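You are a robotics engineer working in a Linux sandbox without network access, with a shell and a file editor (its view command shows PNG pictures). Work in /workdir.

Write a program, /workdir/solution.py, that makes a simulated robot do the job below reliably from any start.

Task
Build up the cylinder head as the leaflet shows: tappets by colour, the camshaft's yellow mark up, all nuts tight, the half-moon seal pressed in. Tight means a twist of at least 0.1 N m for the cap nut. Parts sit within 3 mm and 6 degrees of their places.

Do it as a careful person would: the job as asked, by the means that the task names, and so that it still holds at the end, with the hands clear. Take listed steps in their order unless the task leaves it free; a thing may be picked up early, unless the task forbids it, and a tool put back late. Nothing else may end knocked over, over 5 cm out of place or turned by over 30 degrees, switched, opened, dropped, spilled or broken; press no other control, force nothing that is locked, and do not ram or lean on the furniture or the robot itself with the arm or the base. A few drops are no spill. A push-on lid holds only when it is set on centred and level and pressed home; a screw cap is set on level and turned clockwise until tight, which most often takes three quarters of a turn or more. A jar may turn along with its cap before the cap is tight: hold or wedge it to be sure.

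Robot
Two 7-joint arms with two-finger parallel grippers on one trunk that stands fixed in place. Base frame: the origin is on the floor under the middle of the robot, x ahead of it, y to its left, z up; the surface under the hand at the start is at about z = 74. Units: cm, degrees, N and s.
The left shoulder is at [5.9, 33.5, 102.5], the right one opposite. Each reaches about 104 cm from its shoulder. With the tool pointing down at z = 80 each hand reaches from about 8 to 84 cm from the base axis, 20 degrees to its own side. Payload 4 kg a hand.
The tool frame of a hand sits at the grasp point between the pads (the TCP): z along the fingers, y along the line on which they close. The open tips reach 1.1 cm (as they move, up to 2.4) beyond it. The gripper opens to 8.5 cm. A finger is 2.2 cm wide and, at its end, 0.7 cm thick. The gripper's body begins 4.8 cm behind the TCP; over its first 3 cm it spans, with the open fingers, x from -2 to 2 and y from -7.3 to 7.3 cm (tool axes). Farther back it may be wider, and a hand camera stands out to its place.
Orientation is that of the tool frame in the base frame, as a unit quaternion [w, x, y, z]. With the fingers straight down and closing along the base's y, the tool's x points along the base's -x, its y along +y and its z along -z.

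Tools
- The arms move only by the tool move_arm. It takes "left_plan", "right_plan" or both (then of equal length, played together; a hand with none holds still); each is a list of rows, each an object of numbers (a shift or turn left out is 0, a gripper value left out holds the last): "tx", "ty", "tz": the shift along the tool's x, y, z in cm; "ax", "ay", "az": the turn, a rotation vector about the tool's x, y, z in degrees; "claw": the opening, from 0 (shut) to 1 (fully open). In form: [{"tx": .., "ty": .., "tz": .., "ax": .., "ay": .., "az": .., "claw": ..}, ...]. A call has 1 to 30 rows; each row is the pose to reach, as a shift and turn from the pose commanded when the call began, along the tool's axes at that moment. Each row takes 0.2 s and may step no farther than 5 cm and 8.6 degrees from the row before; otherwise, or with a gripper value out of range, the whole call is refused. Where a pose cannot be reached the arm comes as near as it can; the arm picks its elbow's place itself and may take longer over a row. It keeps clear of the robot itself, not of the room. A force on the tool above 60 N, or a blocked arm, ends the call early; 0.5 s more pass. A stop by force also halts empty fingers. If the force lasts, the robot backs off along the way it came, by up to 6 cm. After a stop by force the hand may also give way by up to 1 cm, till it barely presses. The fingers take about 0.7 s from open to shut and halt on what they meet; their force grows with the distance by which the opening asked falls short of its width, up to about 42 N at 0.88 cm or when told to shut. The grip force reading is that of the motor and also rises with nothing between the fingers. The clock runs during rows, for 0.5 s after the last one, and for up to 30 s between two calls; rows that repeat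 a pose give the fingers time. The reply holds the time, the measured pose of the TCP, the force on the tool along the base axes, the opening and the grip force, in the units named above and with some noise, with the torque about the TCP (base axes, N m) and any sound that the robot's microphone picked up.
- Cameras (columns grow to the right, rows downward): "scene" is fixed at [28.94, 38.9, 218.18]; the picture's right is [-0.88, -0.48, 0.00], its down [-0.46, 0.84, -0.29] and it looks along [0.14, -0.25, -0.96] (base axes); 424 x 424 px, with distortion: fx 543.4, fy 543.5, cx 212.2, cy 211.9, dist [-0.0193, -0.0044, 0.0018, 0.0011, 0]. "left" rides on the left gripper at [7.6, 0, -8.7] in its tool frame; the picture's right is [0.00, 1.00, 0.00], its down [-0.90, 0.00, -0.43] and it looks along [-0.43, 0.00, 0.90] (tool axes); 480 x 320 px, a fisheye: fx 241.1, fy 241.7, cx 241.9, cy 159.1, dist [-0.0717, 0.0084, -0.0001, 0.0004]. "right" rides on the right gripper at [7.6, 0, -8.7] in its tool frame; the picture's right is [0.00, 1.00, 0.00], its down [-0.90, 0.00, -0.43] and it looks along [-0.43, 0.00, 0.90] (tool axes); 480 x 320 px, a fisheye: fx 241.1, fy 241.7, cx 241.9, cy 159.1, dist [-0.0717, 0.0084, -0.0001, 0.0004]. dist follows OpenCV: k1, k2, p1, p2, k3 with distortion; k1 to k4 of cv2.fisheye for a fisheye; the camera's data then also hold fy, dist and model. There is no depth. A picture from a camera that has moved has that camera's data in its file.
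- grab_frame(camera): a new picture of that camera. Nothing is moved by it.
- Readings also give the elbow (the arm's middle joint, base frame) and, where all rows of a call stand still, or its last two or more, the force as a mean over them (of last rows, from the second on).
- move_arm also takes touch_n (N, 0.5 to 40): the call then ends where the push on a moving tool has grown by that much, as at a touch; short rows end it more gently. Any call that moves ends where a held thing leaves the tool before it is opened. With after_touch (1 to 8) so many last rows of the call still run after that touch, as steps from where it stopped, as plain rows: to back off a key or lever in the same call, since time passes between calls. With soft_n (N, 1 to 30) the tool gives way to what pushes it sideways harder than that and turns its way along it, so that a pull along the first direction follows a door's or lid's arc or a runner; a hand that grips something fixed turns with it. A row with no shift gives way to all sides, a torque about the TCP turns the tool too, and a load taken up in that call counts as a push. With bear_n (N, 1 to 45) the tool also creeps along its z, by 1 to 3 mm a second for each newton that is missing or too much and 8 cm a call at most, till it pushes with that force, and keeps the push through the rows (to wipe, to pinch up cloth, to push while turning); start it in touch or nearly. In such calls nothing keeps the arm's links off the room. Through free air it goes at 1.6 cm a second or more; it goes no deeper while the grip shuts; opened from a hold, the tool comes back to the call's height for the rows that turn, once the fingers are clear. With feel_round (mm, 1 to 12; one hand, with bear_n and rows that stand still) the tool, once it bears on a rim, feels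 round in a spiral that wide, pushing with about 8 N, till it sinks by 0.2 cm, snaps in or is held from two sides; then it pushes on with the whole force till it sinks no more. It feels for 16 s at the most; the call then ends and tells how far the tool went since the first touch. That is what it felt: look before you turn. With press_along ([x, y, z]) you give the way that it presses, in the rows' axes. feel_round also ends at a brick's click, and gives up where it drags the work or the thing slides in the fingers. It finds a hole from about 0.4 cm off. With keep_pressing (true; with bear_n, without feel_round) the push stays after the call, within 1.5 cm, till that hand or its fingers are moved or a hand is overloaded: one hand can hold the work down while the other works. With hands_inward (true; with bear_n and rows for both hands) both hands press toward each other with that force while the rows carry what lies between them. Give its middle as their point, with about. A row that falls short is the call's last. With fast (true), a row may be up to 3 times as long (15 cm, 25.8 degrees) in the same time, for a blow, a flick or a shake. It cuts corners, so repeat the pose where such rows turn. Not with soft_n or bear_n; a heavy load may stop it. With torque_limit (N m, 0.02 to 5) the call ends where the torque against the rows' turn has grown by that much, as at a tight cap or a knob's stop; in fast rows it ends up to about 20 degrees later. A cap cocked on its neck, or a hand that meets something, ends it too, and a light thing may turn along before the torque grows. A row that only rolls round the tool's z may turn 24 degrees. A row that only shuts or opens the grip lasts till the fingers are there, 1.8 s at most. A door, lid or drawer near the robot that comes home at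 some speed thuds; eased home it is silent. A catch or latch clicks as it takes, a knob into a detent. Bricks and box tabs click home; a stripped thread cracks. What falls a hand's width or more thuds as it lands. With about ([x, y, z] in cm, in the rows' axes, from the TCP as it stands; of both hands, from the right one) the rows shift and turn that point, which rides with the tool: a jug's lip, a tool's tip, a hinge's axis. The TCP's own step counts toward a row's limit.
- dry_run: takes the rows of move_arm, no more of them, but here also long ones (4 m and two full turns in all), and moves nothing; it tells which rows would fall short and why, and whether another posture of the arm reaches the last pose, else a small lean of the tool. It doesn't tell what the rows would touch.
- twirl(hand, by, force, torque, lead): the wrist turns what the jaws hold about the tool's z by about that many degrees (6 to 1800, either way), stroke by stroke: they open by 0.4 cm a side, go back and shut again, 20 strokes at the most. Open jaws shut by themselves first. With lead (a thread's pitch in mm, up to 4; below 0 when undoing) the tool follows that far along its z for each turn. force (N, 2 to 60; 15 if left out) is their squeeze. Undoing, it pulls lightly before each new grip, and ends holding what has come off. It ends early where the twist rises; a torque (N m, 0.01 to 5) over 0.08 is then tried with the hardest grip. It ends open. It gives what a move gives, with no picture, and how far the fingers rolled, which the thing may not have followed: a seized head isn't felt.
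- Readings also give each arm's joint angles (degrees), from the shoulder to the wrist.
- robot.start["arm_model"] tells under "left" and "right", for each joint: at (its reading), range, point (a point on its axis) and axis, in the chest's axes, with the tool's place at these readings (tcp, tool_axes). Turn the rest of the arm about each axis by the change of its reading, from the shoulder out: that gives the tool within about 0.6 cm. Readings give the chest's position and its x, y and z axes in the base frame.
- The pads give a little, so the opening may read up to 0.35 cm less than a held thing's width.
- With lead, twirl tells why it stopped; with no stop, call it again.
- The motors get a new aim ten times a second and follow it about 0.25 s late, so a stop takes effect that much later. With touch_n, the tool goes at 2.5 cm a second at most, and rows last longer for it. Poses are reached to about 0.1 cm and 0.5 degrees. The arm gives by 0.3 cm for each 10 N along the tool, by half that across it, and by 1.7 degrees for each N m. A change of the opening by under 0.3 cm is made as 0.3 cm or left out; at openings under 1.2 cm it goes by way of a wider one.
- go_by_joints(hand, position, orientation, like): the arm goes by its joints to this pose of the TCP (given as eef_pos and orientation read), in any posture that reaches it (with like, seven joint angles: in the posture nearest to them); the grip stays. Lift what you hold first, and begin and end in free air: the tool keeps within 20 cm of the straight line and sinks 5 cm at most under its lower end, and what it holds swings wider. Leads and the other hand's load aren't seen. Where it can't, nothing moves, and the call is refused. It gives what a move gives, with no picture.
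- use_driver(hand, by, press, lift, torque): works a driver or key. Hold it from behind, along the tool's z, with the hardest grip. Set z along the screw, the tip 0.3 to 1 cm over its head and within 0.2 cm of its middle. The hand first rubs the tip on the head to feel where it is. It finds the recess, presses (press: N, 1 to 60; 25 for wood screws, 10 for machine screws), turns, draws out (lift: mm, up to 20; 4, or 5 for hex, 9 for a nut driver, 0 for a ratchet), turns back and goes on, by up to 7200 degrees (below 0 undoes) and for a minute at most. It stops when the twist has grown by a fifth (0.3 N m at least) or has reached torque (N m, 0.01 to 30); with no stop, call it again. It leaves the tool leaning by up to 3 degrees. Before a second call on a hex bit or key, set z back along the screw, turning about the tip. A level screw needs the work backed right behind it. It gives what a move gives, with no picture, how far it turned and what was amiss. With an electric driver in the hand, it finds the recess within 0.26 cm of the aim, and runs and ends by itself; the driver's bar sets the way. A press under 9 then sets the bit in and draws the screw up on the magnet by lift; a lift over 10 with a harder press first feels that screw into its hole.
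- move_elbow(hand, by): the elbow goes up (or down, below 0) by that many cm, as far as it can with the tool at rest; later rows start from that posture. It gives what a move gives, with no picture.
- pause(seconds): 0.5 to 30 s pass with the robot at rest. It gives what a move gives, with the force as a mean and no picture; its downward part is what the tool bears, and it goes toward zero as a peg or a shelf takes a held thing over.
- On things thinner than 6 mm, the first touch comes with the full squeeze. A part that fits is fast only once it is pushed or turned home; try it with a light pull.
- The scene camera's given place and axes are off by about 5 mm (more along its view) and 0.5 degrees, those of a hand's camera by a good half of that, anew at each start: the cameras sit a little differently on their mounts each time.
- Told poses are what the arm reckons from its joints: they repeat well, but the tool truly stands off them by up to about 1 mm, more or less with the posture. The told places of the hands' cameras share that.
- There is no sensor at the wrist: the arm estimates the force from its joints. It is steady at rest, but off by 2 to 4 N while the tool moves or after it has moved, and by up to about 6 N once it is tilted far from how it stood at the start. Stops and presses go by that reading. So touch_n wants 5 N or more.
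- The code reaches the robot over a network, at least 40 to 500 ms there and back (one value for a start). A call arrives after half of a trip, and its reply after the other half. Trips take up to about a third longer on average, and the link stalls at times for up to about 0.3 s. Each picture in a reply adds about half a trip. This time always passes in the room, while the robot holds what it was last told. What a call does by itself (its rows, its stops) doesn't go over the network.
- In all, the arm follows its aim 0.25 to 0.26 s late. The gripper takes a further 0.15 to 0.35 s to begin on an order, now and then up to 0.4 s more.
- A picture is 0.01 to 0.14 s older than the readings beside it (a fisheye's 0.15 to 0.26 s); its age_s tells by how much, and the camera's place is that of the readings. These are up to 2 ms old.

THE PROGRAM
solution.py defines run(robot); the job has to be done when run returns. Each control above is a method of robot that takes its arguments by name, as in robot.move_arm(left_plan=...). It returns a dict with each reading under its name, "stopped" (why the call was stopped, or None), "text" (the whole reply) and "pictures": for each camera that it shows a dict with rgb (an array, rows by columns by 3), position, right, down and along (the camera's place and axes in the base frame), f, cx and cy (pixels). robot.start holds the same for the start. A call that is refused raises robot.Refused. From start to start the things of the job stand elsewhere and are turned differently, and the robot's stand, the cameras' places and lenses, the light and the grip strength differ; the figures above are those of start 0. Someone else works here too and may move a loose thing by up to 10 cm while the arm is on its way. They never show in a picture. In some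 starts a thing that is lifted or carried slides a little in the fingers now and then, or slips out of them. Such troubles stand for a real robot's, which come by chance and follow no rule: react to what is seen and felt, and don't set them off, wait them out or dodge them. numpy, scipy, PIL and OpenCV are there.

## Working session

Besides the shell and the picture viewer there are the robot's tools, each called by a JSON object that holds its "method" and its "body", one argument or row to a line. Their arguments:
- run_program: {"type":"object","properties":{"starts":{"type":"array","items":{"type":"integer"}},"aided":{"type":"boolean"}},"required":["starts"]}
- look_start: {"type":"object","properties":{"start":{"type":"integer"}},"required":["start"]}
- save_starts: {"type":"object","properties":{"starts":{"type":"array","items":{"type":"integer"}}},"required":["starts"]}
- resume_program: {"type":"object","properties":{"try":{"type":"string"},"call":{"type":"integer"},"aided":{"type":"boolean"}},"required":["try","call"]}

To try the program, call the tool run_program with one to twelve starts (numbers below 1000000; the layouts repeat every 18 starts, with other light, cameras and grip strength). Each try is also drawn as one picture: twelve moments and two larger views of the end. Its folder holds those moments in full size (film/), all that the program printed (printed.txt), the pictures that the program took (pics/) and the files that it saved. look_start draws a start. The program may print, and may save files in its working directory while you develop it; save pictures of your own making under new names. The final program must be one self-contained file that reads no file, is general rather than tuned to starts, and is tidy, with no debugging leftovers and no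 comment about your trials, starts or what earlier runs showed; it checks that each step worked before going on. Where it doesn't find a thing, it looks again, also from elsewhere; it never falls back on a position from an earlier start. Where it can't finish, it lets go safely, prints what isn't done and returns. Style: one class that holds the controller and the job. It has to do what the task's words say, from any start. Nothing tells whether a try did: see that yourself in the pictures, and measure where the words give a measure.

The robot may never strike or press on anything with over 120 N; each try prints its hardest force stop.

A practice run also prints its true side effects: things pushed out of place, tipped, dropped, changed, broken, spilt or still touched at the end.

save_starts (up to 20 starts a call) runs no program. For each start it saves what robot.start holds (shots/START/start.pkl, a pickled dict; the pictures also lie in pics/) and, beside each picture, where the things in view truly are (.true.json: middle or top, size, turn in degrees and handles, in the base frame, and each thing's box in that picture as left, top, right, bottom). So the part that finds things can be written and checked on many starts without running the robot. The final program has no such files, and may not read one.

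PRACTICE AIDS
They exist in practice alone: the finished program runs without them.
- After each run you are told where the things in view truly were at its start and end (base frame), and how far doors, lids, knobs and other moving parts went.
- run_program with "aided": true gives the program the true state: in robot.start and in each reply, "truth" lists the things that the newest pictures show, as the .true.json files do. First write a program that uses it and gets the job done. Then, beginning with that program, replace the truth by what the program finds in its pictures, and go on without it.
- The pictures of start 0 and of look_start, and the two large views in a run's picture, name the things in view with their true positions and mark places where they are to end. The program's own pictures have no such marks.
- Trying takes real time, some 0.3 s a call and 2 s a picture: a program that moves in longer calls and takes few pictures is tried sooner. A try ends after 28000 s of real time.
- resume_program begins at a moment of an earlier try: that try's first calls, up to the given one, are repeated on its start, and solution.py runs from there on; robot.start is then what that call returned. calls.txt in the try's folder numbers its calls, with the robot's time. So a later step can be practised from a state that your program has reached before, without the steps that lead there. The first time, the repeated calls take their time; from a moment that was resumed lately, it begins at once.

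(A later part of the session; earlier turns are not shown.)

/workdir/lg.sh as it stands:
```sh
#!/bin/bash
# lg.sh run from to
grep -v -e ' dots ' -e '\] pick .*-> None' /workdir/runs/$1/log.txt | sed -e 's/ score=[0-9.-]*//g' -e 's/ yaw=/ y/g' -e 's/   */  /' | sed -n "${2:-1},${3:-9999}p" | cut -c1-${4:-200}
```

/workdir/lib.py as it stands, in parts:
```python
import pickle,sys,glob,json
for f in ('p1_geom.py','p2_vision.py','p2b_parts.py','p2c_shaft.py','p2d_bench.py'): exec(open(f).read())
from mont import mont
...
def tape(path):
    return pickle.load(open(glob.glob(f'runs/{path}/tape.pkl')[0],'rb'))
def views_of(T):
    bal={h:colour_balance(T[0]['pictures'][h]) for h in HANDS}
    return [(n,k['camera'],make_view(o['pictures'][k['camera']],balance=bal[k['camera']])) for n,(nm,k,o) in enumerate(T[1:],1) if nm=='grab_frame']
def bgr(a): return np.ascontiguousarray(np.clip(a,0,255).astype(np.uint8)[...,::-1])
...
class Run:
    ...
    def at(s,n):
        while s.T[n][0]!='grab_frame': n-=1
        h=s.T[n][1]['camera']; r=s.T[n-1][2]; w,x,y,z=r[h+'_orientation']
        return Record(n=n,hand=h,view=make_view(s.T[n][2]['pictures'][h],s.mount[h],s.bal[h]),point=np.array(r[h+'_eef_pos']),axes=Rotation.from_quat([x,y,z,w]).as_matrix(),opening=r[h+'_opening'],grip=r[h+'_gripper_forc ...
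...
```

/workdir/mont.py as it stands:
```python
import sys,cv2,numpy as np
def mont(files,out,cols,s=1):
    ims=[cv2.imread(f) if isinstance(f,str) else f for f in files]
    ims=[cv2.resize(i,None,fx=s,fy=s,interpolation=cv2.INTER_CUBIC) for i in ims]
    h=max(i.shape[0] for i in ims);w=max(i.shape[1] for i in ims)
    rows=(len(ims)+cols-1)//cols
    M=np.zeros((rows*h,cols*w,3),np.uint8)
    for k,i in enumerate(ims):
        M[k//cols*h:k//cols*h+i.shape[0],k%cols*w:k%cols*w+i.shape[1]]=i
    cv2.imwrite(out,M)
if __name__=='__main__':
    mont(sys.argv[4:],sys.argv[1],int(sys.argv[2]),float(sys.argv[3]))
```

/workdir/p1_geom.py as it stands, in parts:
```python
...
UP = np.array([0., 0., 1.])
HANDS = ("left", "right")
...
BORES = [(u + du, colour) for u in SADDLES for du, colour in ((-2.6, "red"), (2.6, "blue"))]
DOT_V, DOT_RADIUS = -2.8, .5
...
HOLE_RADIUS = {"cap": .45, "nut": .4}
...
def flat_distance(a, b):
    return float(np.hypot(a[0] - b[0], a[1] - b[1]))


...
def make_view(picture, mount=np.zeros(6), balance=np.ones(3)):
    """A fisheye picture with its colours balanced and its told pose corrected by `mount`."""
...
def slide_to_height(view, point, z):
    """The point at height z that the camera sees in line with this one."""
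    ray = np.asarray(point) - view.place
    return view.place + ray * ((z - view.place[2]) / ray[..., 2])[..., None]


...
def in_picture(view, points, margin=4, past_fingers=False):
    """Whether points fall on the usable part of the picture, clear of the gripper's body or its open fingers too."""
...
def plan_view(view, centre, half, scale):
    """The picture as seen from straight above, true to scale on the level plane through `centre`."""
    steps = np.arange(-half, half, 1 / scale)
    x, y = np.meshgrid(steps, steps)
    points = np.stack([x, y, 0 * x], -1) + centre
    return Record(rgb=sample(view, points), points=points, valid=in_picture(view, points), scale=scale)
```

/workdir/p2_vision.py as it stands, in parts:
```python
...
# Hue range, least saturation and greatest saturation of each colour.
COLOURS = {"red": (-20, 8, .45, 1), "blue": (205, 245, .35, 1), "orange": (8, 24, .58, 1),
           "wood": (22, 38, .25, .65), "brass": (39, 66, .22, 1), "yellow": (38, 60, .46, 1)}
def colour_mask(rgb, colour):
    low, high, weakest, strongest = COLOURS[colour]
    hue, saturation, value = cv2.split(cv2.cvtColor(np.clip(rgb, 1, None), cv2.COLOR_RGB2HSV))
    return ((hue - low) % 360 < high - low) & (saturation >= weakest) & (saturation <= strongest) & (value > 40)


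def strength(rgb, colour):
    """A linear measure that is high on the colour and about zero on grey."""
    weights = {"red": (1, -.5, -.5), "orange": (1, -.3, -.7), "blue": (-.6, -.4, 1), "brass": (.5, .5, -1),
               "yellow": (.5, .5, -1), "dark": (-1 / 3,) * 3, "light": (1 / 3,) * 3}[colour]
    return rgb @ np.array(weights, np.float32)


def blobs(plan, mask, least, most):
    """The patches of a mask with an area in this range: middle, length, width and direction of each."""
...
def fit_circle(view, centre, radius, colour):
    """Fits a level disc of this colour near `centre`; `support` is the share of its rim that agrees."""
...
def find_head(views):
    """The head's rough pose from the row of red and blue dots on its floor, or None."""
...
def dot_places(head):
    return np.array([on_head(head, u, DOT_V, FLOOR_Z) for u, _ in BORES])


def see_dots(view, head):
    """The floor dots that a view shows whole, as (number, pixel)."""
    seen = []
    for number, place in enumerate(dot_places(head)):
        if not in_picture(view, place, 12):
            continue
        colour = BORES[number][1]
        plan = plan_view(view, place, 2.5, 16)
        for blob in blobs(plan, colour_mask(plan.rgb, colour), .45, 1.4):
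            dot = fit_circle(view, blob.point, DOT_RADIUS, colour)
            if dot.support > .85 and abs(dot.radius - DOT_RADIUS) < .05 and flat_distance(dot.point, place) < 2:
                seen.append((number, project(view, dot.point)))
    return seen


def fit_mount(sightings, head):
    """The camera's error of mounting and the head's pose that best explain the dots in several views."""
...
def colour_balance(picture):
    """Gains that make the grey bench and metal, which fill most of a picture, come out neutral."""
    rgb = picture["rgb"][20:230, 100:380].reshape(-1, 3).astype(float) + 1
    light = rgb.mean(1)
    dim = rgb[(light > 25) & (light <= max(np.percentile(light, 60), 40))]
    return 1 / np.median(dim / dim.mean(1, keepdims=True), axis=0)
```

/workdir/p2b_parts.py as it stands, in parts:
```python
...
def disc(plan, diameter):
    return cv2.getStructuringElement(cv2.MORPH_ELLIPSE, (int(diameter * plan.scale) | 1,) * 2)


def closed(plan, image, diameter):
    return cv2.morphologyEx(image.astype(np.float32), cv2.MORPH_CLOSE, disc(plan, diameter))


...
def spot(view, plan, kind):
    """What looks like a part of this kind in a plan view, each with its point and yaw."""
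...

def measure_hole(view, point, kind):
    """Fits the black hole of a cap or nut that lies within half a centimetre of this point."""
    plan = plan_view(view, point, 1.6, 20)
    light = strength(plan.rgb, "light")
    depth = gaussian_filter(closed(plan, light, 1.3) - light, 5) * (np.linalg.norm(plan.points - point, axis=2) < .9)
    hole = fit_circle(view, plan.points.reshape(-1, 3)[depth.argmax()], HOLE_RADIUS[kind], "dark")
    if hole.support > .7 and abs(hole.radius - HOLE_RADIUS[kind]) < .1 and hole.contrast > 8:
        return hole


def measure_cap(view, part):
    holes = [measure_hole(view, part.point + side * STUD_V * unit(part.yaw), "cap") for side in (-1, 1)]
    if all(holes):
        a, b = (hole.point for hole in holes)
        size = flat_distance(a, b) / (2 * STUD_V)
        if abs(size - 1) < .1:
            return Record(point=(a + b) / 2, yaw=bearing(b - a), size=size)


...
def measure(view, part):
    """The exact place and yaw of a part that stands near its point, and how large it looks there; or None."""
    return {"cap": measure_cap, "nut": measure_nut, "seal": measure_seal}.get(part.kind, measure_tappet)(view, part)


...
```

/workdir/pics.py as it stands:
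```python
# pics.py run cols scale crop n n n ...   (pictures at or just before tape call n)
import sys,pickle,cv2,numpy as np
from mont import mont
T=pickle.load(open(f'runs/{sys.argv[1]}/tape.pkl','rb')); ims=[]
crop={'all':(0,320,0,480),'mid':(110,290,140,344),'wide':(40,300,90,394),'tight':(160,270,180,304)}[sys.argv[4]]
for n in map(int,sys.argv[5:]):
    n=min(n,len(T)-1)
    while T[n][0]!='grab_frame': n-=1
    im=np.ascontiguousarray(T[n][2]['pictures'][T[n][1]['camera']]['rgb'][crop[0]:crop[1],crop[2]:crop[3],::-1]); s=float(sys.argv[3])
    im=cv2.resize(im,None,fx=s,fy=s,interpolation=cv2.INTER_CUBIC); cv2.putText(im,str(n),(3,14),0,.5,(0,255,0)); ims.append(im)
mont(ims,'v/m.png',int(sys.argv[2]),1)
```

View /workdir/v/m.png

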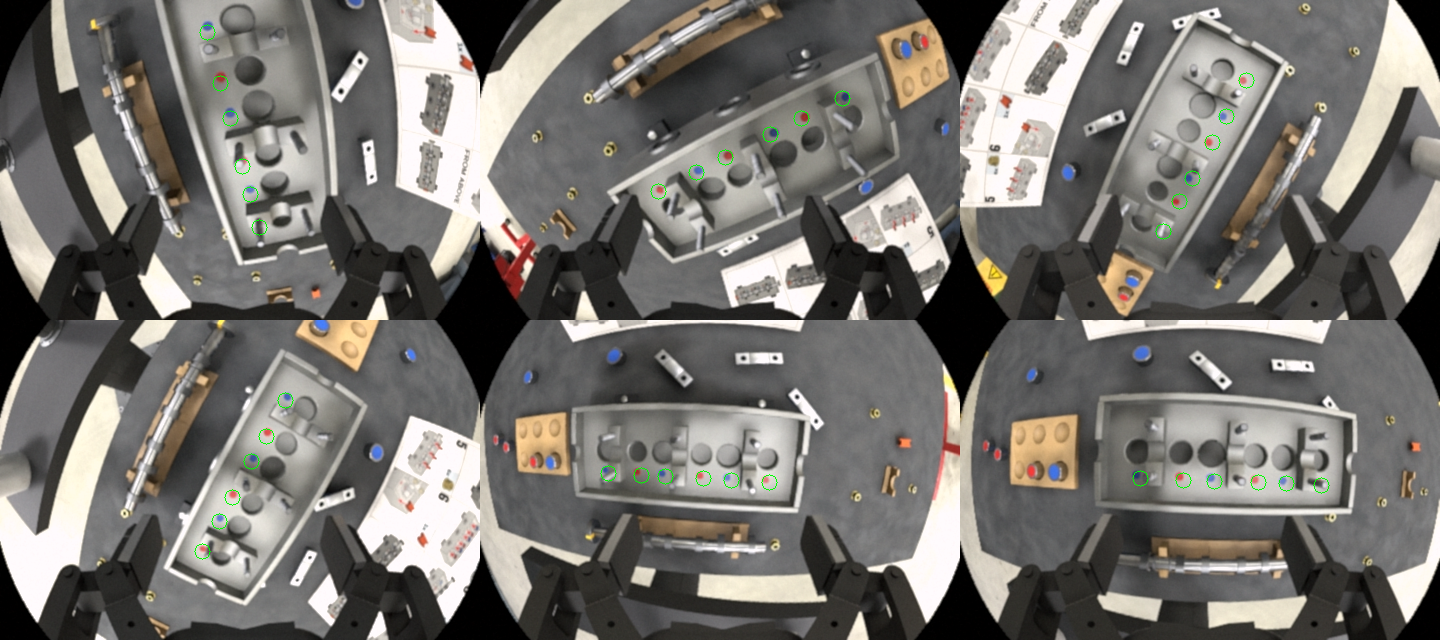

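```bash
cd /workdir && cat > /tmp/a.py <<'E'
exec(open('lib.py').read())
T=tape('011_start4'); V=views_of(T)
bal={h:colour_balance(T[0]['pictures'][h]) for h in HANDS}
head=find_head([make_view(T[0]['pictures'][h],balance=bal[h]) for h in HANDS])
ims=[]
for n,c,view in V[6:13]:
    for number, place in enumerate(dot_places(head)):
        if not in_picture(view, place, 12): continue
        colour = BORES[number][1]
        plan = plan_view(view, place, 2.5, 16); ims.append(bgr(plan.rgb))
        B=blobs(plan, colour_mask(plan.rgb, colour), .05, 3.4)
        s=gaussian_filter(strength(plan.rgb,colour),3); p=plan.points.reshape(-1,3)[s.argmax()]
        dot=fit_circle(view,p,.5,colour)
        print(n,number,[round(b.area,2) for b in B],round(dot.radius,3),round(dot.support,2),round(dot.contrast), plan.rgb.reshape(-1,3)[s.argmax()].round())
mont(ims,'v/m.png',12,1)
E
python3 /tmp/a.py
```

```text
26 0 [np.float64(0.53)] 0.447 0.94 94 [204.  73.  71.]
26 1 [np.float64(0.65)] 0.465 0.98 85 [ 61.  96. 185.]
26 2 [np.float64(0.64)] 0.453 0.9 101 [207.  55.  54.]
26 3 [np.float64(0.39)] 0.371 0.85 38 [ 41.  60. 115.]
26 4 [np.float64(0.71)] 0.452 0.9 70 [162.  37.  35.]
26 5 [] 0.39 0.6 4 [204. 204. 211.]
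29 0 [np.float64(0.17)] 0.458 0.94 73 [228. 121. 123.]
29 1 [np.float64(0.51)] 0.471 0.9 72 [ 97. 122. 203.]
29 2 [np.float64(0.53)] 0.456 0.98 95 [214.  71.  72.]
29 3 [np.float64(0.7)] 0.452 0.83 66 [ 47.  77. 156.]
29 4 [np.float64(0.59)] 0.427 0.96 89 [204.  52.  50.]
29 5 [] 0.476 0.6 5 [197. 197. 201.]
32 0 [] 0.362 1.0 28 [191. 116. 114.]
32 1 [np.float64(0.47)] 0.443 0.88 72 [104. 134. 220.]
32 2 [np.float64(0.45)] 0.426 0.88 84 [221.  88.  87.]
32 3 [np.float64(0.63)] 0.462 0.96 61 [ 47.  74. 140.]
32 4 [np.float64(0.63)] 0.435 0.9 74 [162.  46.  46.]
32 5 [np.float64(0.22)] 0.353 0.9 32 [ 61.  79. 140.]
36 0 [] 0.62 0.42 1 [143. 136. 127.]
36 1 [np.float64(0.46)] 0.449 0.88 67 [ 98. 123. 206.]
36 2 [] 0.344 1.0 29 [211. 121. 121.]
36 3 [np.float64(0.54)] 0.46 0.92 68 [ 79. 101. 172.]
36 4 [np.float64(0.61)] 0.461 0.98 83 [169.  54.  53.]
36 5 [np.float64(0.56)] 0.463 0.92 77 [ 75. 103. 183.]
40 0 [np.float64(0.4)] 0.44 0.85 72 [208.  80.  76.]
40 1 [np.float64(0.57)] 0.456 0.92 75 [ 77. 109. 194.]
40 2 [np.float64(0.48)] 0.451 0.96 66 [169.  64.  62.]
40 3 [np.float64(0.45)] 0.446 0.9 45 [ 52.  66. 111.]
40 4 [np.float64(0.59)] 0.442 0.92 71 [158.  45.  42.]
40 5 [np.float64(0.56)] 0.433 0.83 47 [ 38.  56. 108.]
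45 0 [np.float64(0.24)] 0.422 0.94 67 [225. 111. 111.]
45 1 [np.float64(0.43)] 0.43 0.96 63 [ 95. 119. 201.]
45 2 [np.float64(0.44)] 0.444 0.96 82 [227.  87.  86.]
45 3 [np.float64(0.6)] 0.445 0.94 59 [ 50.  77. 151.]
45 4 [np.float64(0.56)] 0.433 0.92 77 [187.  49.  48.]
45 5 [] 0.345 0.81 5 [117. 120. 128.]
50 0 [np.float64(0.29)] 0.429 0.96 69 [229.  94.  95.]
50 1 [np.float64(0.42)] 0.428 0.88 68 [ 96. 125. 214.]
50 2 [np.float64(0.41)] 0.437 0.96 80 [235.  94.  93.]
50 3 [np.float64(0.51)] 0.441 0.96 57 [ 58.  85. 156.]
50 4 [np.float64(0.46)] 0.435 0.88 90 [231.  80.  78.]
50 5 [np.float64(0.54)] 0.425 0.98 72 [ 69. 101. 191.]
```

View /workdir/v/m.png

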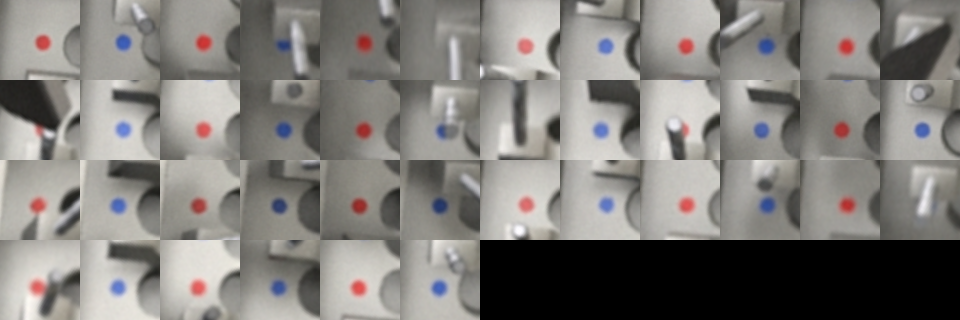

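```bash
cd /workdir && cat > tp.py <<'E'
# tp.py run a b : compact tape listing
import sys,pickle,numpy as np
T=pickle.load(open(f'runs/{sys.argv[1]}/tape.pkl','rb')); h=None
for n in range(int(sys.argv[2]),min(int(sys.argv[3])+1,len(T))):
    nm,k,o=T[n]
    if nm=='grab_frame': print(n,'grab'); continue
    if nm=='move_arm': h='left' if 'left_plan' in k else 'right'
    h=k.get('hand',h) or (sys.argv[4] if len(sys.argv)>4 else 'left')
    opt={a:b for a,b in k.items() if not a.endswith('plan') and a!='hand'}
    rows=k.get(h+'_plan'); last=[round(rows[-1][a],2) for a in('tx','ty','tz')] if rows else ''
    print(n,nm[:5],h[0],len(rows or []),last,opt,'t',o['t'],o[h+'_eef_pos'],'F',o[h+'_force'],'T',o[h+'_ft_torque'],'op',o[h+'_opening'],(o['stopped'] or '')[:60],o.get('heard') or '')
E
python3 tp.py 011_start1 256 268; python3 tp.py 011_start3 117 135 right; grep -h -A1 -e ' in \[' runs/011_start{2,3}/log.txt | grep -B1 'fit \[camsh' | cut -c1-120
```

```text
256 move_ l 9 [-0.04, 0.03, 4.33] {'touch_n': 7.0} t 356.8 [50.93, 4.78, 88.06] F [0.8, -0.6, -6.7] T [0.24, 0.09, 0.02] op 2.2  
257 pause l 0  {'seconds': 0.6} t 358.0 [50.94, 4.79, 88.05] F [0.8, -0.5, -6.6] T [0.24, 0.08, 0.02] op 2.2  
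258 grab
259 move_ l 1 [-0.04, -0.04, 0.23] {} t 359.1 [51.0, 4.91, 87.84] F [-0.8, 0.7, -6.7] T [0.05, -0.15, -0.01] op 2.2  
260 move_ l 13 [0.06, 0.04, 2.42] {'touch_n': 7.0} t 362.4 [51.0, 4.78, 86.1] F [-0.3, -0.3, -5.5] T [0.22, -0.11, 0.13] op 2.2 stopped in row 13 (left hand): the force on the tool changed 
261 move_ l 1 [0.0, -0.0, -1.0] {} t 363.2 [50.97, 4.8, 87.0] F [1.0, 0.7, -7.6] T [0.02, 0.07, 0.06] op 2.2  
262 move_ l 2 [-0.03, -0.01, -0.97] {'touch_n': 7.0} t 364.2 [51.02, 4.84, 88.09] F [0.5, -0.2, -6.0] T [0.14, -0.03, 0.03] op 2.2  
263 pause l 0  {'seconds': 0.6} t 365.4 [51.0, 4.87, 88.06] F [0.5, -0.3, -6.3] T [0.16, -0.02, 0.05] op 2.2  
264 grab
265 move_ l 1 [0.04, 0.03, 0.24] {} t 366.4 [50.99, 4.88, 87.77] F [1.1, 0.1, -7.4] T [0.11, 0.08, 0.1] op 2.2  
266 move_ l 12 [0.06, 0.02, 2.35] {'touch_n': 7.0} t 369.3 [51.01, 4.81, 86.1] F [0.9, 0.8, -4.6] T [-0.01, 0.1, 0.13] op 2.2 stopped in row 12 (left hand): the force on the tool changed 
267 move_ l 1 [-0.0, 0.0, -1.0] {} t 370.1 [51.01, 4.78, 87.07] F [0.5, 0.7, -7.0] T [-0.05, 0.07, 0.03] op 2.2  
268 move_ l 2 [-0.05, 0.02, -0.9] {'touch_n': 7.0} t 371.1 [51.02, 4.88, 88.01] F [1.3, 0.1, -7.5] T [-0.01, 0.13, 0.04] op 2.2  
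117 move_ l 13 [0.03, 0.03, 6.47] {'touch_n': 7.0} t 158.2 [56.73, -10.42, 86.42] F [2.7, 1.3, -0.9] T [-0.21, 0.3, 0.03] op 2.67  
118 pause l 0  {'seconds': 0.6} t 159.3 [56.76, -10.41, 86.49] F [2.6, 1.2, -0.9] T [-0.19, 0.29, 0.04] op 2.67  
119 grab
120 move_ l 1 [0.02, 0.01, 0.18] {} t 160.2 [56.76, -10.43, 86.22] F [1.9, -0.4, -1.1] T [0.09, 0.22, -0.03] op 2.67  
121 move_ l 12 [0.0, -0.01, 2.21] {'touch_n': 7.0} t 162.0 [56.71, -10.4, 85.84] F [0.2, 0.3, -0.1] T [0.03, 0.06, -0.01] op 2.67 stopped in row 6 (left hand): the force on the tool changed  
122 move_ l 1 [0.0, 0.0, -1.0] {} t 162.7 [56.69, -10.4, 86.81] F [1.5, -0.2, -0.6] T [0.0, 0.16, 0.08] op 2.67  
123 move_ l 1 [0.03, -0.06, 0.35] {'touch_n': 7.0} t 163.5 [56.83, -10.49, 86.45] F [1.9, -0.2, -0.3] T [-0.05, 0.22, 0.09] op 2.67  
124 pause l 0  {'seconds': 0.6} t 164.7 [56.83, -10.5, 86.5] F [1.8, -0.2, -0.3] T [-0.04, 0.22, 0.09] op 2.67  
125 grab
126 move_ l 1 [-0.08, 0.1, 0.19] {} t 165.6 [56.67, -10.38, 86.28] F [1.9, 0.3, -1.2] T [-0.09, 0.22, 0.14] op 2.67  
127 move_ l 12 [0.02, -0.06, 2.27] {'touch_n': 7.0} t 167.4 [56.7, -10.39, 85.83] F [1.6, -0.9, -0.7] T [0.13, 0.14, -0.03] op 2.67 stopped in row 6 (left hand): the force on the tool changed  
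128 move_ l 1 [-0.0, -0.0, -1.0] {} t 168.4 [56.65, -10.39, 86.79] F [2.2, 0.8, 0.0] T [-0.14, 0.3, 0.05] op 2.67  
129 move_ l 1 [0.03, -0.09, 0.33] {'touch_n': 7.0} t 169.1 [56.84, -10.44, 86.47] F [1.2, 0.0, -0.5] T [-0.05, 0.19, 0.17] op 2.67  
130 pause l 0  {'seconds': 0.6} t 170.3 [56.83, -10.45, 86.48] F [1.2, 0.0, -0.5] T [-0.06, 0.18, 0.16] op 2.67  
131 grab
132 move_ l 1 [-0.03, 0.08, 0.17] {} t 171.2 [56.78, -10.43, 86.35] F [2.9, -1.1, 0.6] T [0.13, 0.38, 0.23] op 2.67  
133 move_ l 12 [-0.01, 0.03, 2.34] {'touch_n': 7.0} t 174.6 [56.69, -10.4, 84.36] F [2.5, 0.1, 1.3] T [0.11, 0.36, -0.01] op 2.67 stopped in row 12 (left hand): the force on the tool changed 
134 move_ l 1 [0.0, 0.0, 0.0] {} t 175.8 [56.69, -10.4, 84.36] F [2.6, -0.1, 0.8] T [0.1, 0.35, -0.02] op 3.44  
135 move_ l 2 [0.0, 0.0, -3.0] {} t 177.5 [56.68, -10.4, 87.27] F [1.8, 0.4, 0.7] T [0.17, 0.27, 0.03] op 3.44  
```

```bash
cd /workdir && ./lg.sh 011_start2 1 900 210 | grep -B3 -A5 MISHAP | grep -v -e ' off ' -e ' in \[' ; grep '^parts' runs/011_start2/log.txt | sed -e 's/ yaw=[-0-9.]*//g' | cut -c1-700;  python3 pics.py 011_start2 2 1 all 180 666
```

```text
[129-176 t246] fit [blue tappet in bore 2] -> None
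[177-180 t255] approach [red tappet in bore 3] RAISED Mishap('the red is no longer where it was seen')
[177-180 t255] fit [red tappet in bore 3] RAISED Mishap('the red is no longer where it was seen')
  #181 MISHAP red tappet in bore 3 the red is no longer where it was seen
[181-181 t255] recover [] -> None
[182-184 t259] approach [red tappet in bore 3] -> {left {red [85.81,41.11,76.6] y174.1} grip(0,195,20) room=8.06 direct=False}
[194-193 t269] choose_spot [{left {red [85.82,41.13,76.6] y174.1} grip(0,195,20) offset=[0.12,-0.0,1.51] twist=-195 opening=2.67 size=1.0},[right]] -> {red [47.0,21.0,76.6] y102.99}
  #197 hold [0.01,-0.03,0.0] 1.01 0.0 2.67
[202-205 t293] approach [red tappet in bore 3] -> {right {red [46.91,21.06,76.6] y-156.72} grip(0,225,0) room=1.5 direct=True}
--
[617-663 t927] fit [nut 3] -> None
[664-666 t932] approach [nut 5] RAISED Mishap('the nut is no longer where it was seen')
[664-666 t932] fit [nut 5] RAISED Mishap('the nut is no longer where it was seen')
  #667 MISHAP nut 5 the nut is no longer where it was seen
[667-668 t934] recover [] -> None
parts {nut [58.62,-21.74,75.4] y78.7} {nut [61.03,-14.51,75.4] y108.01} {seal [63.21,-41.23,75.8] y-135.76}
[706-710 t988] approach [nut 5] -> {right {nut [58.57,-21.7,75.4] y-15.36} grip(0,300,-30) shift room=0.89 direct=False}
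[720-719 t999] choose_spot [{right {nut [58.65,-21.73,75.4] y-5.57} grip(0,300,-30) shift offset=[-0.76,0.0,2.01] twist=-300 opening=1.33 size=1.0},[left,right]] -> {nut [65.0,-31.0,75.4] y-27.64}
  #723 hold [-0.0,0.0,0.0] 1.06 0.0 1.27
parts {camshaft pitch=0.0 roll=0.0 [47.3,2.39,77.4] score=0.39} {nut [48.17,-20.66,75.4]} {nut [60.85,-29.83,75.4]} {nut [43.2,-22.51,75.4]} {nut [49.0,-36.89,75.4]} {nut [58.6,-21.68,75.4]} {nut [50.27,-45.36,75.4]} {seal [63.18,-41.22,75.8]} {red [63.86,28.45,77.4]} {red [85.78,41.13,76.6]} {red [63.66,45.28,76.6]} {blue [62.98,23.23,77.4]} {blue [69.33,22.35,77.4]} {blue [86.56,22.37,76.6]} {cap [69.16,-37.8,76.0]} {cap [66.98,-25.95,76.0]} {cap [38.96,-38.32,76.0]}
parts {camshaft pitch=0.0 roll=0.0 [47.29,2.6,77.4] score=0.38} {nut [60.86,-29.85,75.4]} {nut [48.1,-20.74,75.4]} {nut [50.29,-45.35,75.4]} {nut [58.54,-21.68,75.4]} {nut [43.14,-22.51,75.4]} {nut [49.01,-36.93,75.4]} {seal [63.18,-41.23,75.8]} {red [63.86,28.46,77.4]} {cap [69.17,-37.79,76.0]} {cap [66.95,-25.96,76.0]} {cap [38.78,-38.31,76.0]}
parts {nut [58.62,-21.74,75.4]} {nut [61.03,-14.51,75.4]} {seal [63.21,-41.23,75.8]}
```

View /workdir/v/m.png

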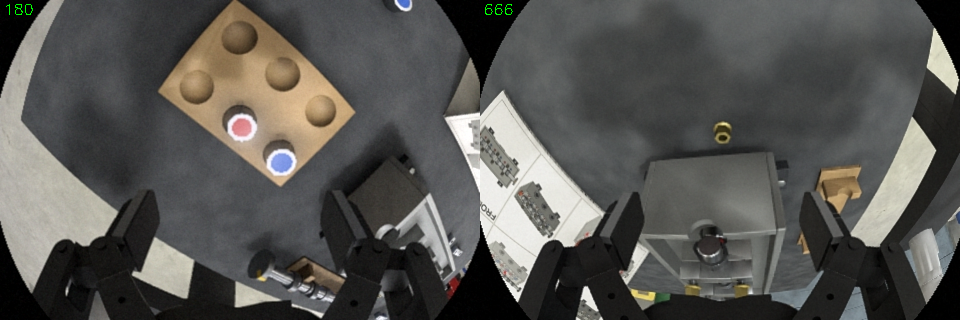

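```bash
cd /workdir && cat > /tmp/a.py <<'E'
exec(open('lib.py').read())
R=Run('011_start2'); ims=[]
for n,kind,p in((180,'red',[63.86,28.45,77.4]),(666,'nut',[58.6,-21.68,75.4])):
    f=R.at(n); p=np.array(p); plan=plan_view(f.view,p,14,10)
    print([ (s.point,s.area) for s in spot(f.view,plan,kind)])
    z=plan_view(f.view,p,3,40); ims.append(bgr(z.rgb)); print(z.rgb[120,120]); 
    ims.append(np.dstack([colour_mask(z.rgb,kind if kind=='red' else 'brass')*255]*3).astype(np.uint8))
    print(measure(f.view,Record(kind=kind,point=p,yaw=0)))
    if kind=='nut':
        plan = plan_view(f.view, p, 1.6, 20)
        light = strength(plan.rgb, "light")
        depth = gaussian_filter(closed(plan, light, 1.3) - light, 5) * (np.linalg.norm(plan.points - p, axis=2) < .9)
        print(fit_circle(f.view, plan.points.reshape(-1, 3)[depth.argmax()], HOLE_RADIUS[kind], "dark"))
mont(ims,'v/m.png',4,1)
E
python3 /tmp/a.py
```

```text
[]
[227.18 139.16 141.98]
namespace(point=array([63.92, 28.46, 77.4 ]), yaw=0, size=np.float64(0.9436656085183948))
[(array([ 58.47, -22.33,  75.4 ]), np.float64(4.18))]
[35.08 30.98 13.01]
namespace(point=array([ 58.62, -21.7 ,  75.4 ]), yaw=np.float64(-7.417869458740433), size=np.float64(1.0151507236468493))
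namespace(point=array([ 58.62, -21.7 ,  75.4 ]), radius=np.float64(0.40606028945873973), support=0.9166666666666666, contrast=96.54774475097656)
```

View /workdir/v/m.png

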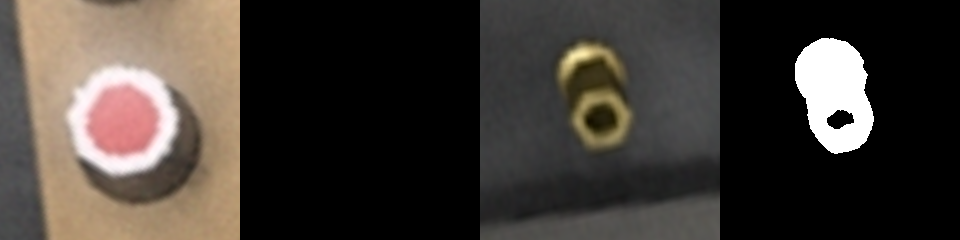

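```bash
cd /workdir && cat > /tmp/a.py <<'E'
exec(open('lib.py').read())
R=Run('011_start2'); ims=[]
f=R.at(666); view=f.view; p=np.array([58.54,-21.68,75.4]); plan=plan_view(f.view,p,14,10); print(view.place)
for seen in spot(view,plan,'nut'):
    g=slide_to_height(view, seen.point, 74.8)+.6*UP; print(g, measure(view,Record(kind='nut',point=g,yaw=0)))
    plan = plan_view(view, g, 1.6, 20)
    light = strength(plan.rgb, "light")
    depth = gaussian_filter(closed(plan, light, 1.3) - light, 5) * (np.linalg.norm(plan.points - g, axis=2) < .9)
    print(plan.points.reshape(-1, 3)[depth.argmax()])
E
python3 /tmp/a.py; ./lg.sh 011_start3 1 900 200 | grep -A12 -B6 '#602'; python3 pics.py 011_start3 4 2 mid 598 602 606 611
```

```text
[ 54.87 -36.17  92.62]
[ 58.6  -21.85  75.4 ] None
[ 58.35 -22.7   75.4 ]
  #583 in [0.0,0.05,-0.02] [-2.6,-0.8,3.8]
  .. call 583 twirl ['fingers rolled: 60.0', 'strokes: 1']
  #584 twirl None -0.32 [0.19,-0.26,0.0] 2.01
[561-586 t795] fit [nut 5] -> None
[587-589 t800] approach [half-moon seal] -> {right {seal [58.4,-45.44,75.8] y83.79} grip(0,270,0) room=3.0 direct=True}
  #598 grip [-0.01,-0.16,0.0] 0.89 2.67 3.69
  #602 HOLD [0.04,0.13,0.0] 1.1 2.61 3.69
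  #606 HOLD [-0.02,0.12,0.0] 1.13 1.86 3.81
  #606 off [-0.0,-0.0,1.62] [0.08,-0.24,0.45]
  #607 off [-0.01,-0.01,1.39] [0.41,0.23,-0.2]
  #608 in [-0.01,-0.0,-0.0] [-2.5,-1.0,4.6]
  #612 seated [0.01,-0.05,0.0] {[56.52,-14.65,84.15] y-3.86 size=1.03}
  #615 seal touch [0.05,0.0,0.12]
  !! call 615 move_arm  | heard snap
  #616 seal 20 [0.09,0.0,-0.01] [-7.0,-2.8,21.0] snap
  #618 seal touch [0.07,0.0,-0.0]
[587-617 t838] fit [half-moon seal] -> None
real 816.5026261806488 sim 841.2
```

View /workdir/v/m.png

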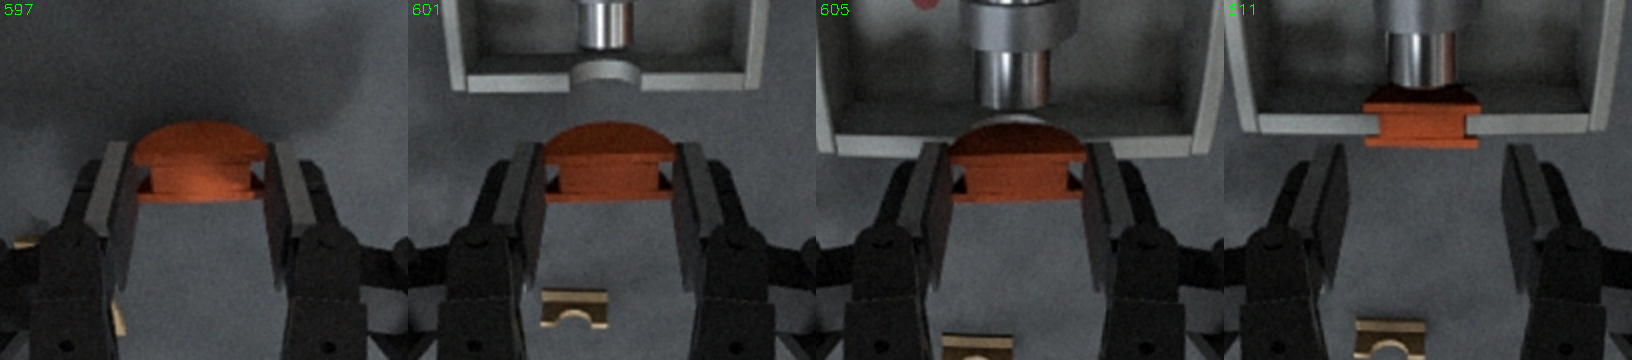

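```bash
cd /workdir && ./lg.sh 011_start3 1 900 130 | grep -e ' grip \[' -e -hold -e ' hold ' -e HOLD -e blocked -e ' fit ' -e seated | sed -e 's/{.*size/size/' | head -48; python3 pics.py 011_start3 6 2 tight 112 116 119 125 131 137
```

```text
  #87 grip [-0.01,0.01,-0.0] 1.0 0.0 2.94
  #91 hold [0.05,0.02,0.0] 1.0 0.0 2.94
  #95 hold [0.03,0.03,-0.0] 1.0 0.0 2.94
  #101 seated [0.08,-0.07,0.0] size=1.0}
[76-100 t132] fit [blue tappet in bore 6] -> None
  #112 grip [-0.02,0.07,-0.0] 0.99 0.0 2.67
  #116 hold [0.05,-0.07,0.0] 1.0 0.0 2.67
  #120 HOLD [0.08,-0.07,-0.0] 1.0 0.0 2.67
  #122 blocked [-0.04,0.02,1.48] [0.2,0.3,-0.1]
  #126 hold [0.07,-0.05,-0.0] 1.0 0.0 2.67
  #128 blocked [-0.03,0.02,1.47] [1.6,-0.9,-0.7]
  #132 HOLD [0.07,-0.07,0.0] 1.0 0.0 2.67
  #138 seated [-0.03,-0.06,0.0] size=1.0}
[101-137 t178] fit [red tappet in bore 1] -> None
  #149 grip [-0.01,0.03,0.0] 1.0 0.0 2.94
  #153 hold [0.05,-0.02,0.0] 0.99 0.0 2.94
  #157 hold [0.03,-0.01,-0.0] 1.0 0.0 2.94
  #159 blocked [-0.0,-0.02,1.39] [2.1,-1.0,1.0]
  #163 hold [0.05,-0.04,0.0] 0.99 0.0 2.94
  #169 seated [-0.03,-0.05,0.0] size=1.0}
[138-168 t216] fit [blue tappet in bore 2] -> None
  #181 grip [-0.0,-0.01,-0.0] 0.99 0.0 2.67
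  #185 hold [0.08,0.05,-0.0] 1.0 0.0 2.67
  #189 hold [0.09,-0.0,-0.0] 1.0 0.0 2.67
  #191 blocked [0.02,0.02,1.4] [1.7,-0.3,-0.5]
  #195 hold [0.07,0.05,0.0] 1.0 0.0 2.67
  #201 seated [-0.05,-0.07,0.0] size=0.99}
[169-200 t257] fit [red tappet in bore 3] -> None
  #217 hold [0.01,0.03,0.0] 1.0 0.0 2.94
  #233 grip [-0.02,0.02,-0.0] 0.99 0.0 2.94
  #237 hold [0.07,0.03,-0.0] 1.0 0.0 2.94
  #241 hold [0.05,0.03,0.0] 1.0 0.0 2.94
  #247 seated [0.01,-0.07,0.0] size=0.99}
[201-246 t318] fit [blue tappet in bore 4] -> None
  #262 hold [0.01,0.02,0.0] 1.0 0.0 2.67
  #278 grip [-0.0,0.03,0.0] 0.99 0.0 2.67
  #282 hold [0.06,-0.02,-0.0] 1.01 0.0 2.67
  #286 hold [0.07,-0.03,-0.0] 1.01 0.0 2.67
  #292 seated [0.05,-0.07,0.0] size=1.0}
[247-291 t379] fit [red tappet in bore 5] -> None
  #309 grip [-0.0,-0.0,0.0] 1.0 0.0 2.2
  #313 hold [-0.0,-0.0,-0.0] 1.0 0.0 2.2
  #317 hold [0.0,0.0,-0.0] 1.0 0.0 2.2
[292-325 t424] fit [camshaft] -> None
  #338 grip [-0.0,0.03,-0.0] 1.02 -0.14 7.41
  #342 hold [0.0,-0.01,-0.0] 1.0 -0.26 7.41
  #346 hold [-0.02,-0.01,0.0] 1.0 -0.02 7.41
[326-351 t461] fit [bearing cap 1] -> None
```

View /workdir/v/m.png

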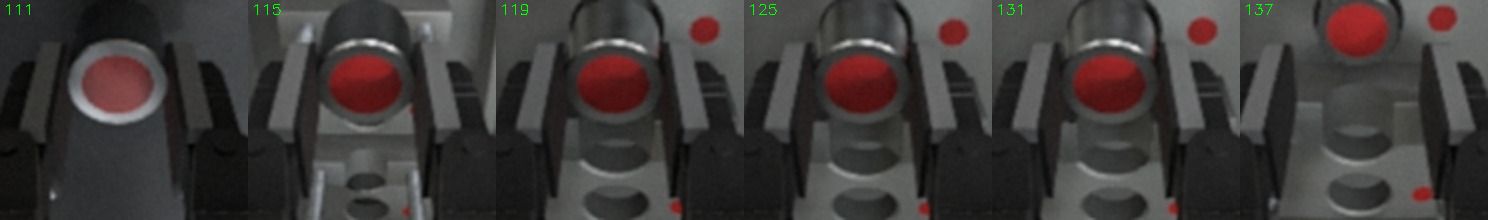

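```bash
cd /workdir && python3 - <<'E'
import re
s=open('p2_vision.py').read()
s=s.replace('"red": (-20, 8, .45, 1), "blue": (205, 245, .35, 1)','"red": (-20, 8, .28, 1), "blue": (205, 245, .28, 1)')
s=s.replace('''        for blob in blobs(plan, colour_mask(plan.rgb, colour), .45, 1.4):
            dot = fit_circle(view, blob.point, DOT_RADIUS, colour)
            if dot.support > .85 and abs(dot.radius - DOT_RADIUS) < .05 and flat_distance(dot.point, place) < 2:
''','''        blur = .02 + .55 * np.linalg.norm(place - view.place) / view.focal[0]
        for blob in blobs(plan, colour_mask(plan.rgb, colour), .3, 1.6):
            dot = fit_circle(view, blob.point, DOT_RADIUS, colour)
            if dot.support > .85 and -blur < dot.radius - DOT_RADIUS < .05 and flat_distance(dot.point, place) < 2:
''')
open('p2_vision.py','w').write(s)
s=open('p2b_parts.py').read()
old=s[s.index('def measure_hole'):s.index('def measure_cap')]
new='''def measure_hole(view, point, kind):
    """Fits the black hole of a cap or nut that lies within a centimetre of this point."""
    plan = plan_view(view, point, 1.9, 20)
    light = strength(plan.rgb, "light")
    depth = gaussian_filter(closed(plan, light, 1.3) - light, 4)
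    pits = (depth == cv2.dilate(depth, disc(plan, .6))) & (np.linalg.norm(plan.points - point, axis=2) < 1.1)
    holes = [fit_circle(view, pit, HOLE_RADIUS[kind], "dark") for pit in plan.points[pits][np.argsort(-depth[pits])[:3]]]
    holes = [hole for hole in holes if hole.support > .7 and abs(hole.radius - HOLE_RADIUS[kind]) < .1 and hole.contrast > 8]
    return max(holes, key=lambda hole: hole.support + hole.contrast / 200, default=None)


'''
open('p2b_parts.py','w').write(s.replace(old,new))
E
cat > /tmp/a.py <<'E'
exec(open('lib.py').read())
for run in sorted(glob.glob('runs/01[01]*')):
    T=tape(run[5:]); V=[x for x in views_of(T) if x[0]<80]
    bal={h:colour_balance(T[0]['pictures'][h]) for h in HANDS}
    head=find_head([make_view(T[0]['pictures'][h],balance=bal[h]) for h in HANDS])
    for h in HANDS:
        S=[(v,see_dots(v,head)) for n,c,v in V if c==h]
        if S:
            m,hd,e=fit_mount(S,head); print(run[5:],h,[len(d) for v,d in S],m,hd.origin[:2],round(hd.yaw,2),round(e,2))
R=Run('011_start2'); f=R.at(666); print(measure(f.view,Record(kind='nut',point=np.array([58.6,-21.85,75.4]),yaw=0)))
f=R.at(180); print([s.point for s in spot(f.view,plan_view(f.view,np.array([63.86,28.45,77.4]),14,10),'red')])
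E
python3 /tmp/a.py; grep -h fit_mount runs/01[01]*/log.txt | grep -v File | cut -c1-150
```

```text
010_start0 left [6, 4, 1, 0, 0, 3, 3, 3, 4, 4, 5, 0] [ 0.17 -0.24  0.54 -0.25  0.1   0.12] [55.46 -4.21] -14.7 0.21
010_start0 right [6, 5, 1, 0, 0, 3, 4, 5, 4, 4, 5] [ 0.16 -0.11 -0.16 -0.15 -0.   -0.47] [55.43 -4.21] -14.71 0.16
011_start1 left [6, 5, 0, 0, 0, 3, 4, 5, 3, 4, 6] [-0.08 -0.21 -0.18 -0.17  0.07  0.08] [51.74  0.52] 10.18 0.21
011_start1 right [6, 4, 1, 0, 0, 2, 4, 4, 4, 4, 4] [ 0.29  0.06 -0.1  -0.42  0.23  0.09] [51.76  0.64] 10.4 0.25
011_start2 left [5, 4, 1, 0, 0, 4, 4, 4, 4, 4, 5] [ 0.19  0.27  0.5  -0.51 -0.11 -0.07] [62.57 -3.95] -7.77 0.21
011_start2 right [6, 4, 0, 0, 0, 3, 4, 5, 4, 4, 6] [ 0.05  0.21 -0.09 -0.26 -0.05  0.14] [62.64 -3.84] -7.6 0.15
011_start3 left [6, 3, 0, 0, 0, 2, 4, 5, 4, 4, 4, 1] [ 0.21  0.14  0.15 -0.19  0.14  0.19] [57.14  1.  ] -2.48 0.18
011_start3 right [6, 3, 0, 0, 1, 2, 4, 4, 4, 4, 6] [ 0.15  0.31 -0.49  0.16 -0.17  0.11] [57.2   0.99] -2.48 0.17
011_start4 right [6, 4, 1, 0, 0, 2, 3, 5, 4, 4, 6, 5, 6, 6, 5] [-0.11  0.07  0.11 -0.27  0.52 -0.18] [53.54 -2.25] 5.8 0.18
namespace(point=array([ 58.62, -21.7 ,  75.4 ]), yaw=np.float64(-7.465854913146493), size=np.float64(1.0157846970213273))
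[array([63.92, 28.5 , 77.4 ])]
[40-39 t61] fit_mount [] -> [[0.19,-0.1,-0.13,-0.13,-0.07,-0.39],{origin=[55.43,-4.21,0.0] yaw=-14.79},0.17]
[77-76 t116] fit_mount [] -> [[0.11,-0.22,0.54,-0.2,0.24,0.08],{origin=[55.46,-4.21,0.0] yaw=-14.6},0.18]
[41-40 t52] fit_mount [] -> [[0.24,0.12,-0.1,-0.3,0.36,-0.04],{origin=[51.75,0.65,0.0] yaw=10.53},0.19]
[79-78 t101] fit_mount [] -> [[-0.19,-0.2,-0.2,-0.17,0.29,-0.08],{origin=[51.74,0.53,0.0] yaw=10.43},0.21]
[40-39 t47] fit_mount [] -> [[0.04,0.2,-0.08,-0.26,-0.04,0.06],{origin=[62.63,-3.83,0.0] yaw=-7.48},0.15]
[82-81 t102] fit_mount [] -> [[0.1,0.23,0.46,-0.63,0.1,-0.13],{origin=[62.58,-3.94,0.0] yaw=-7.59},0.2]
[39-38 t48] fit_mount [] -> [[0.14,0.24,-0.47,0.03,-0.15,0.17],{origin=[57.2,0.98,0.0] yaw=-2.56},0.16]
[76-75 t92] fit_mount [] -> [[0.13,0.1,0.13,-0.28,0.32,-0.06],{origin=[57.15,1.01,0.0] yaw=-2.09},0.14]
```

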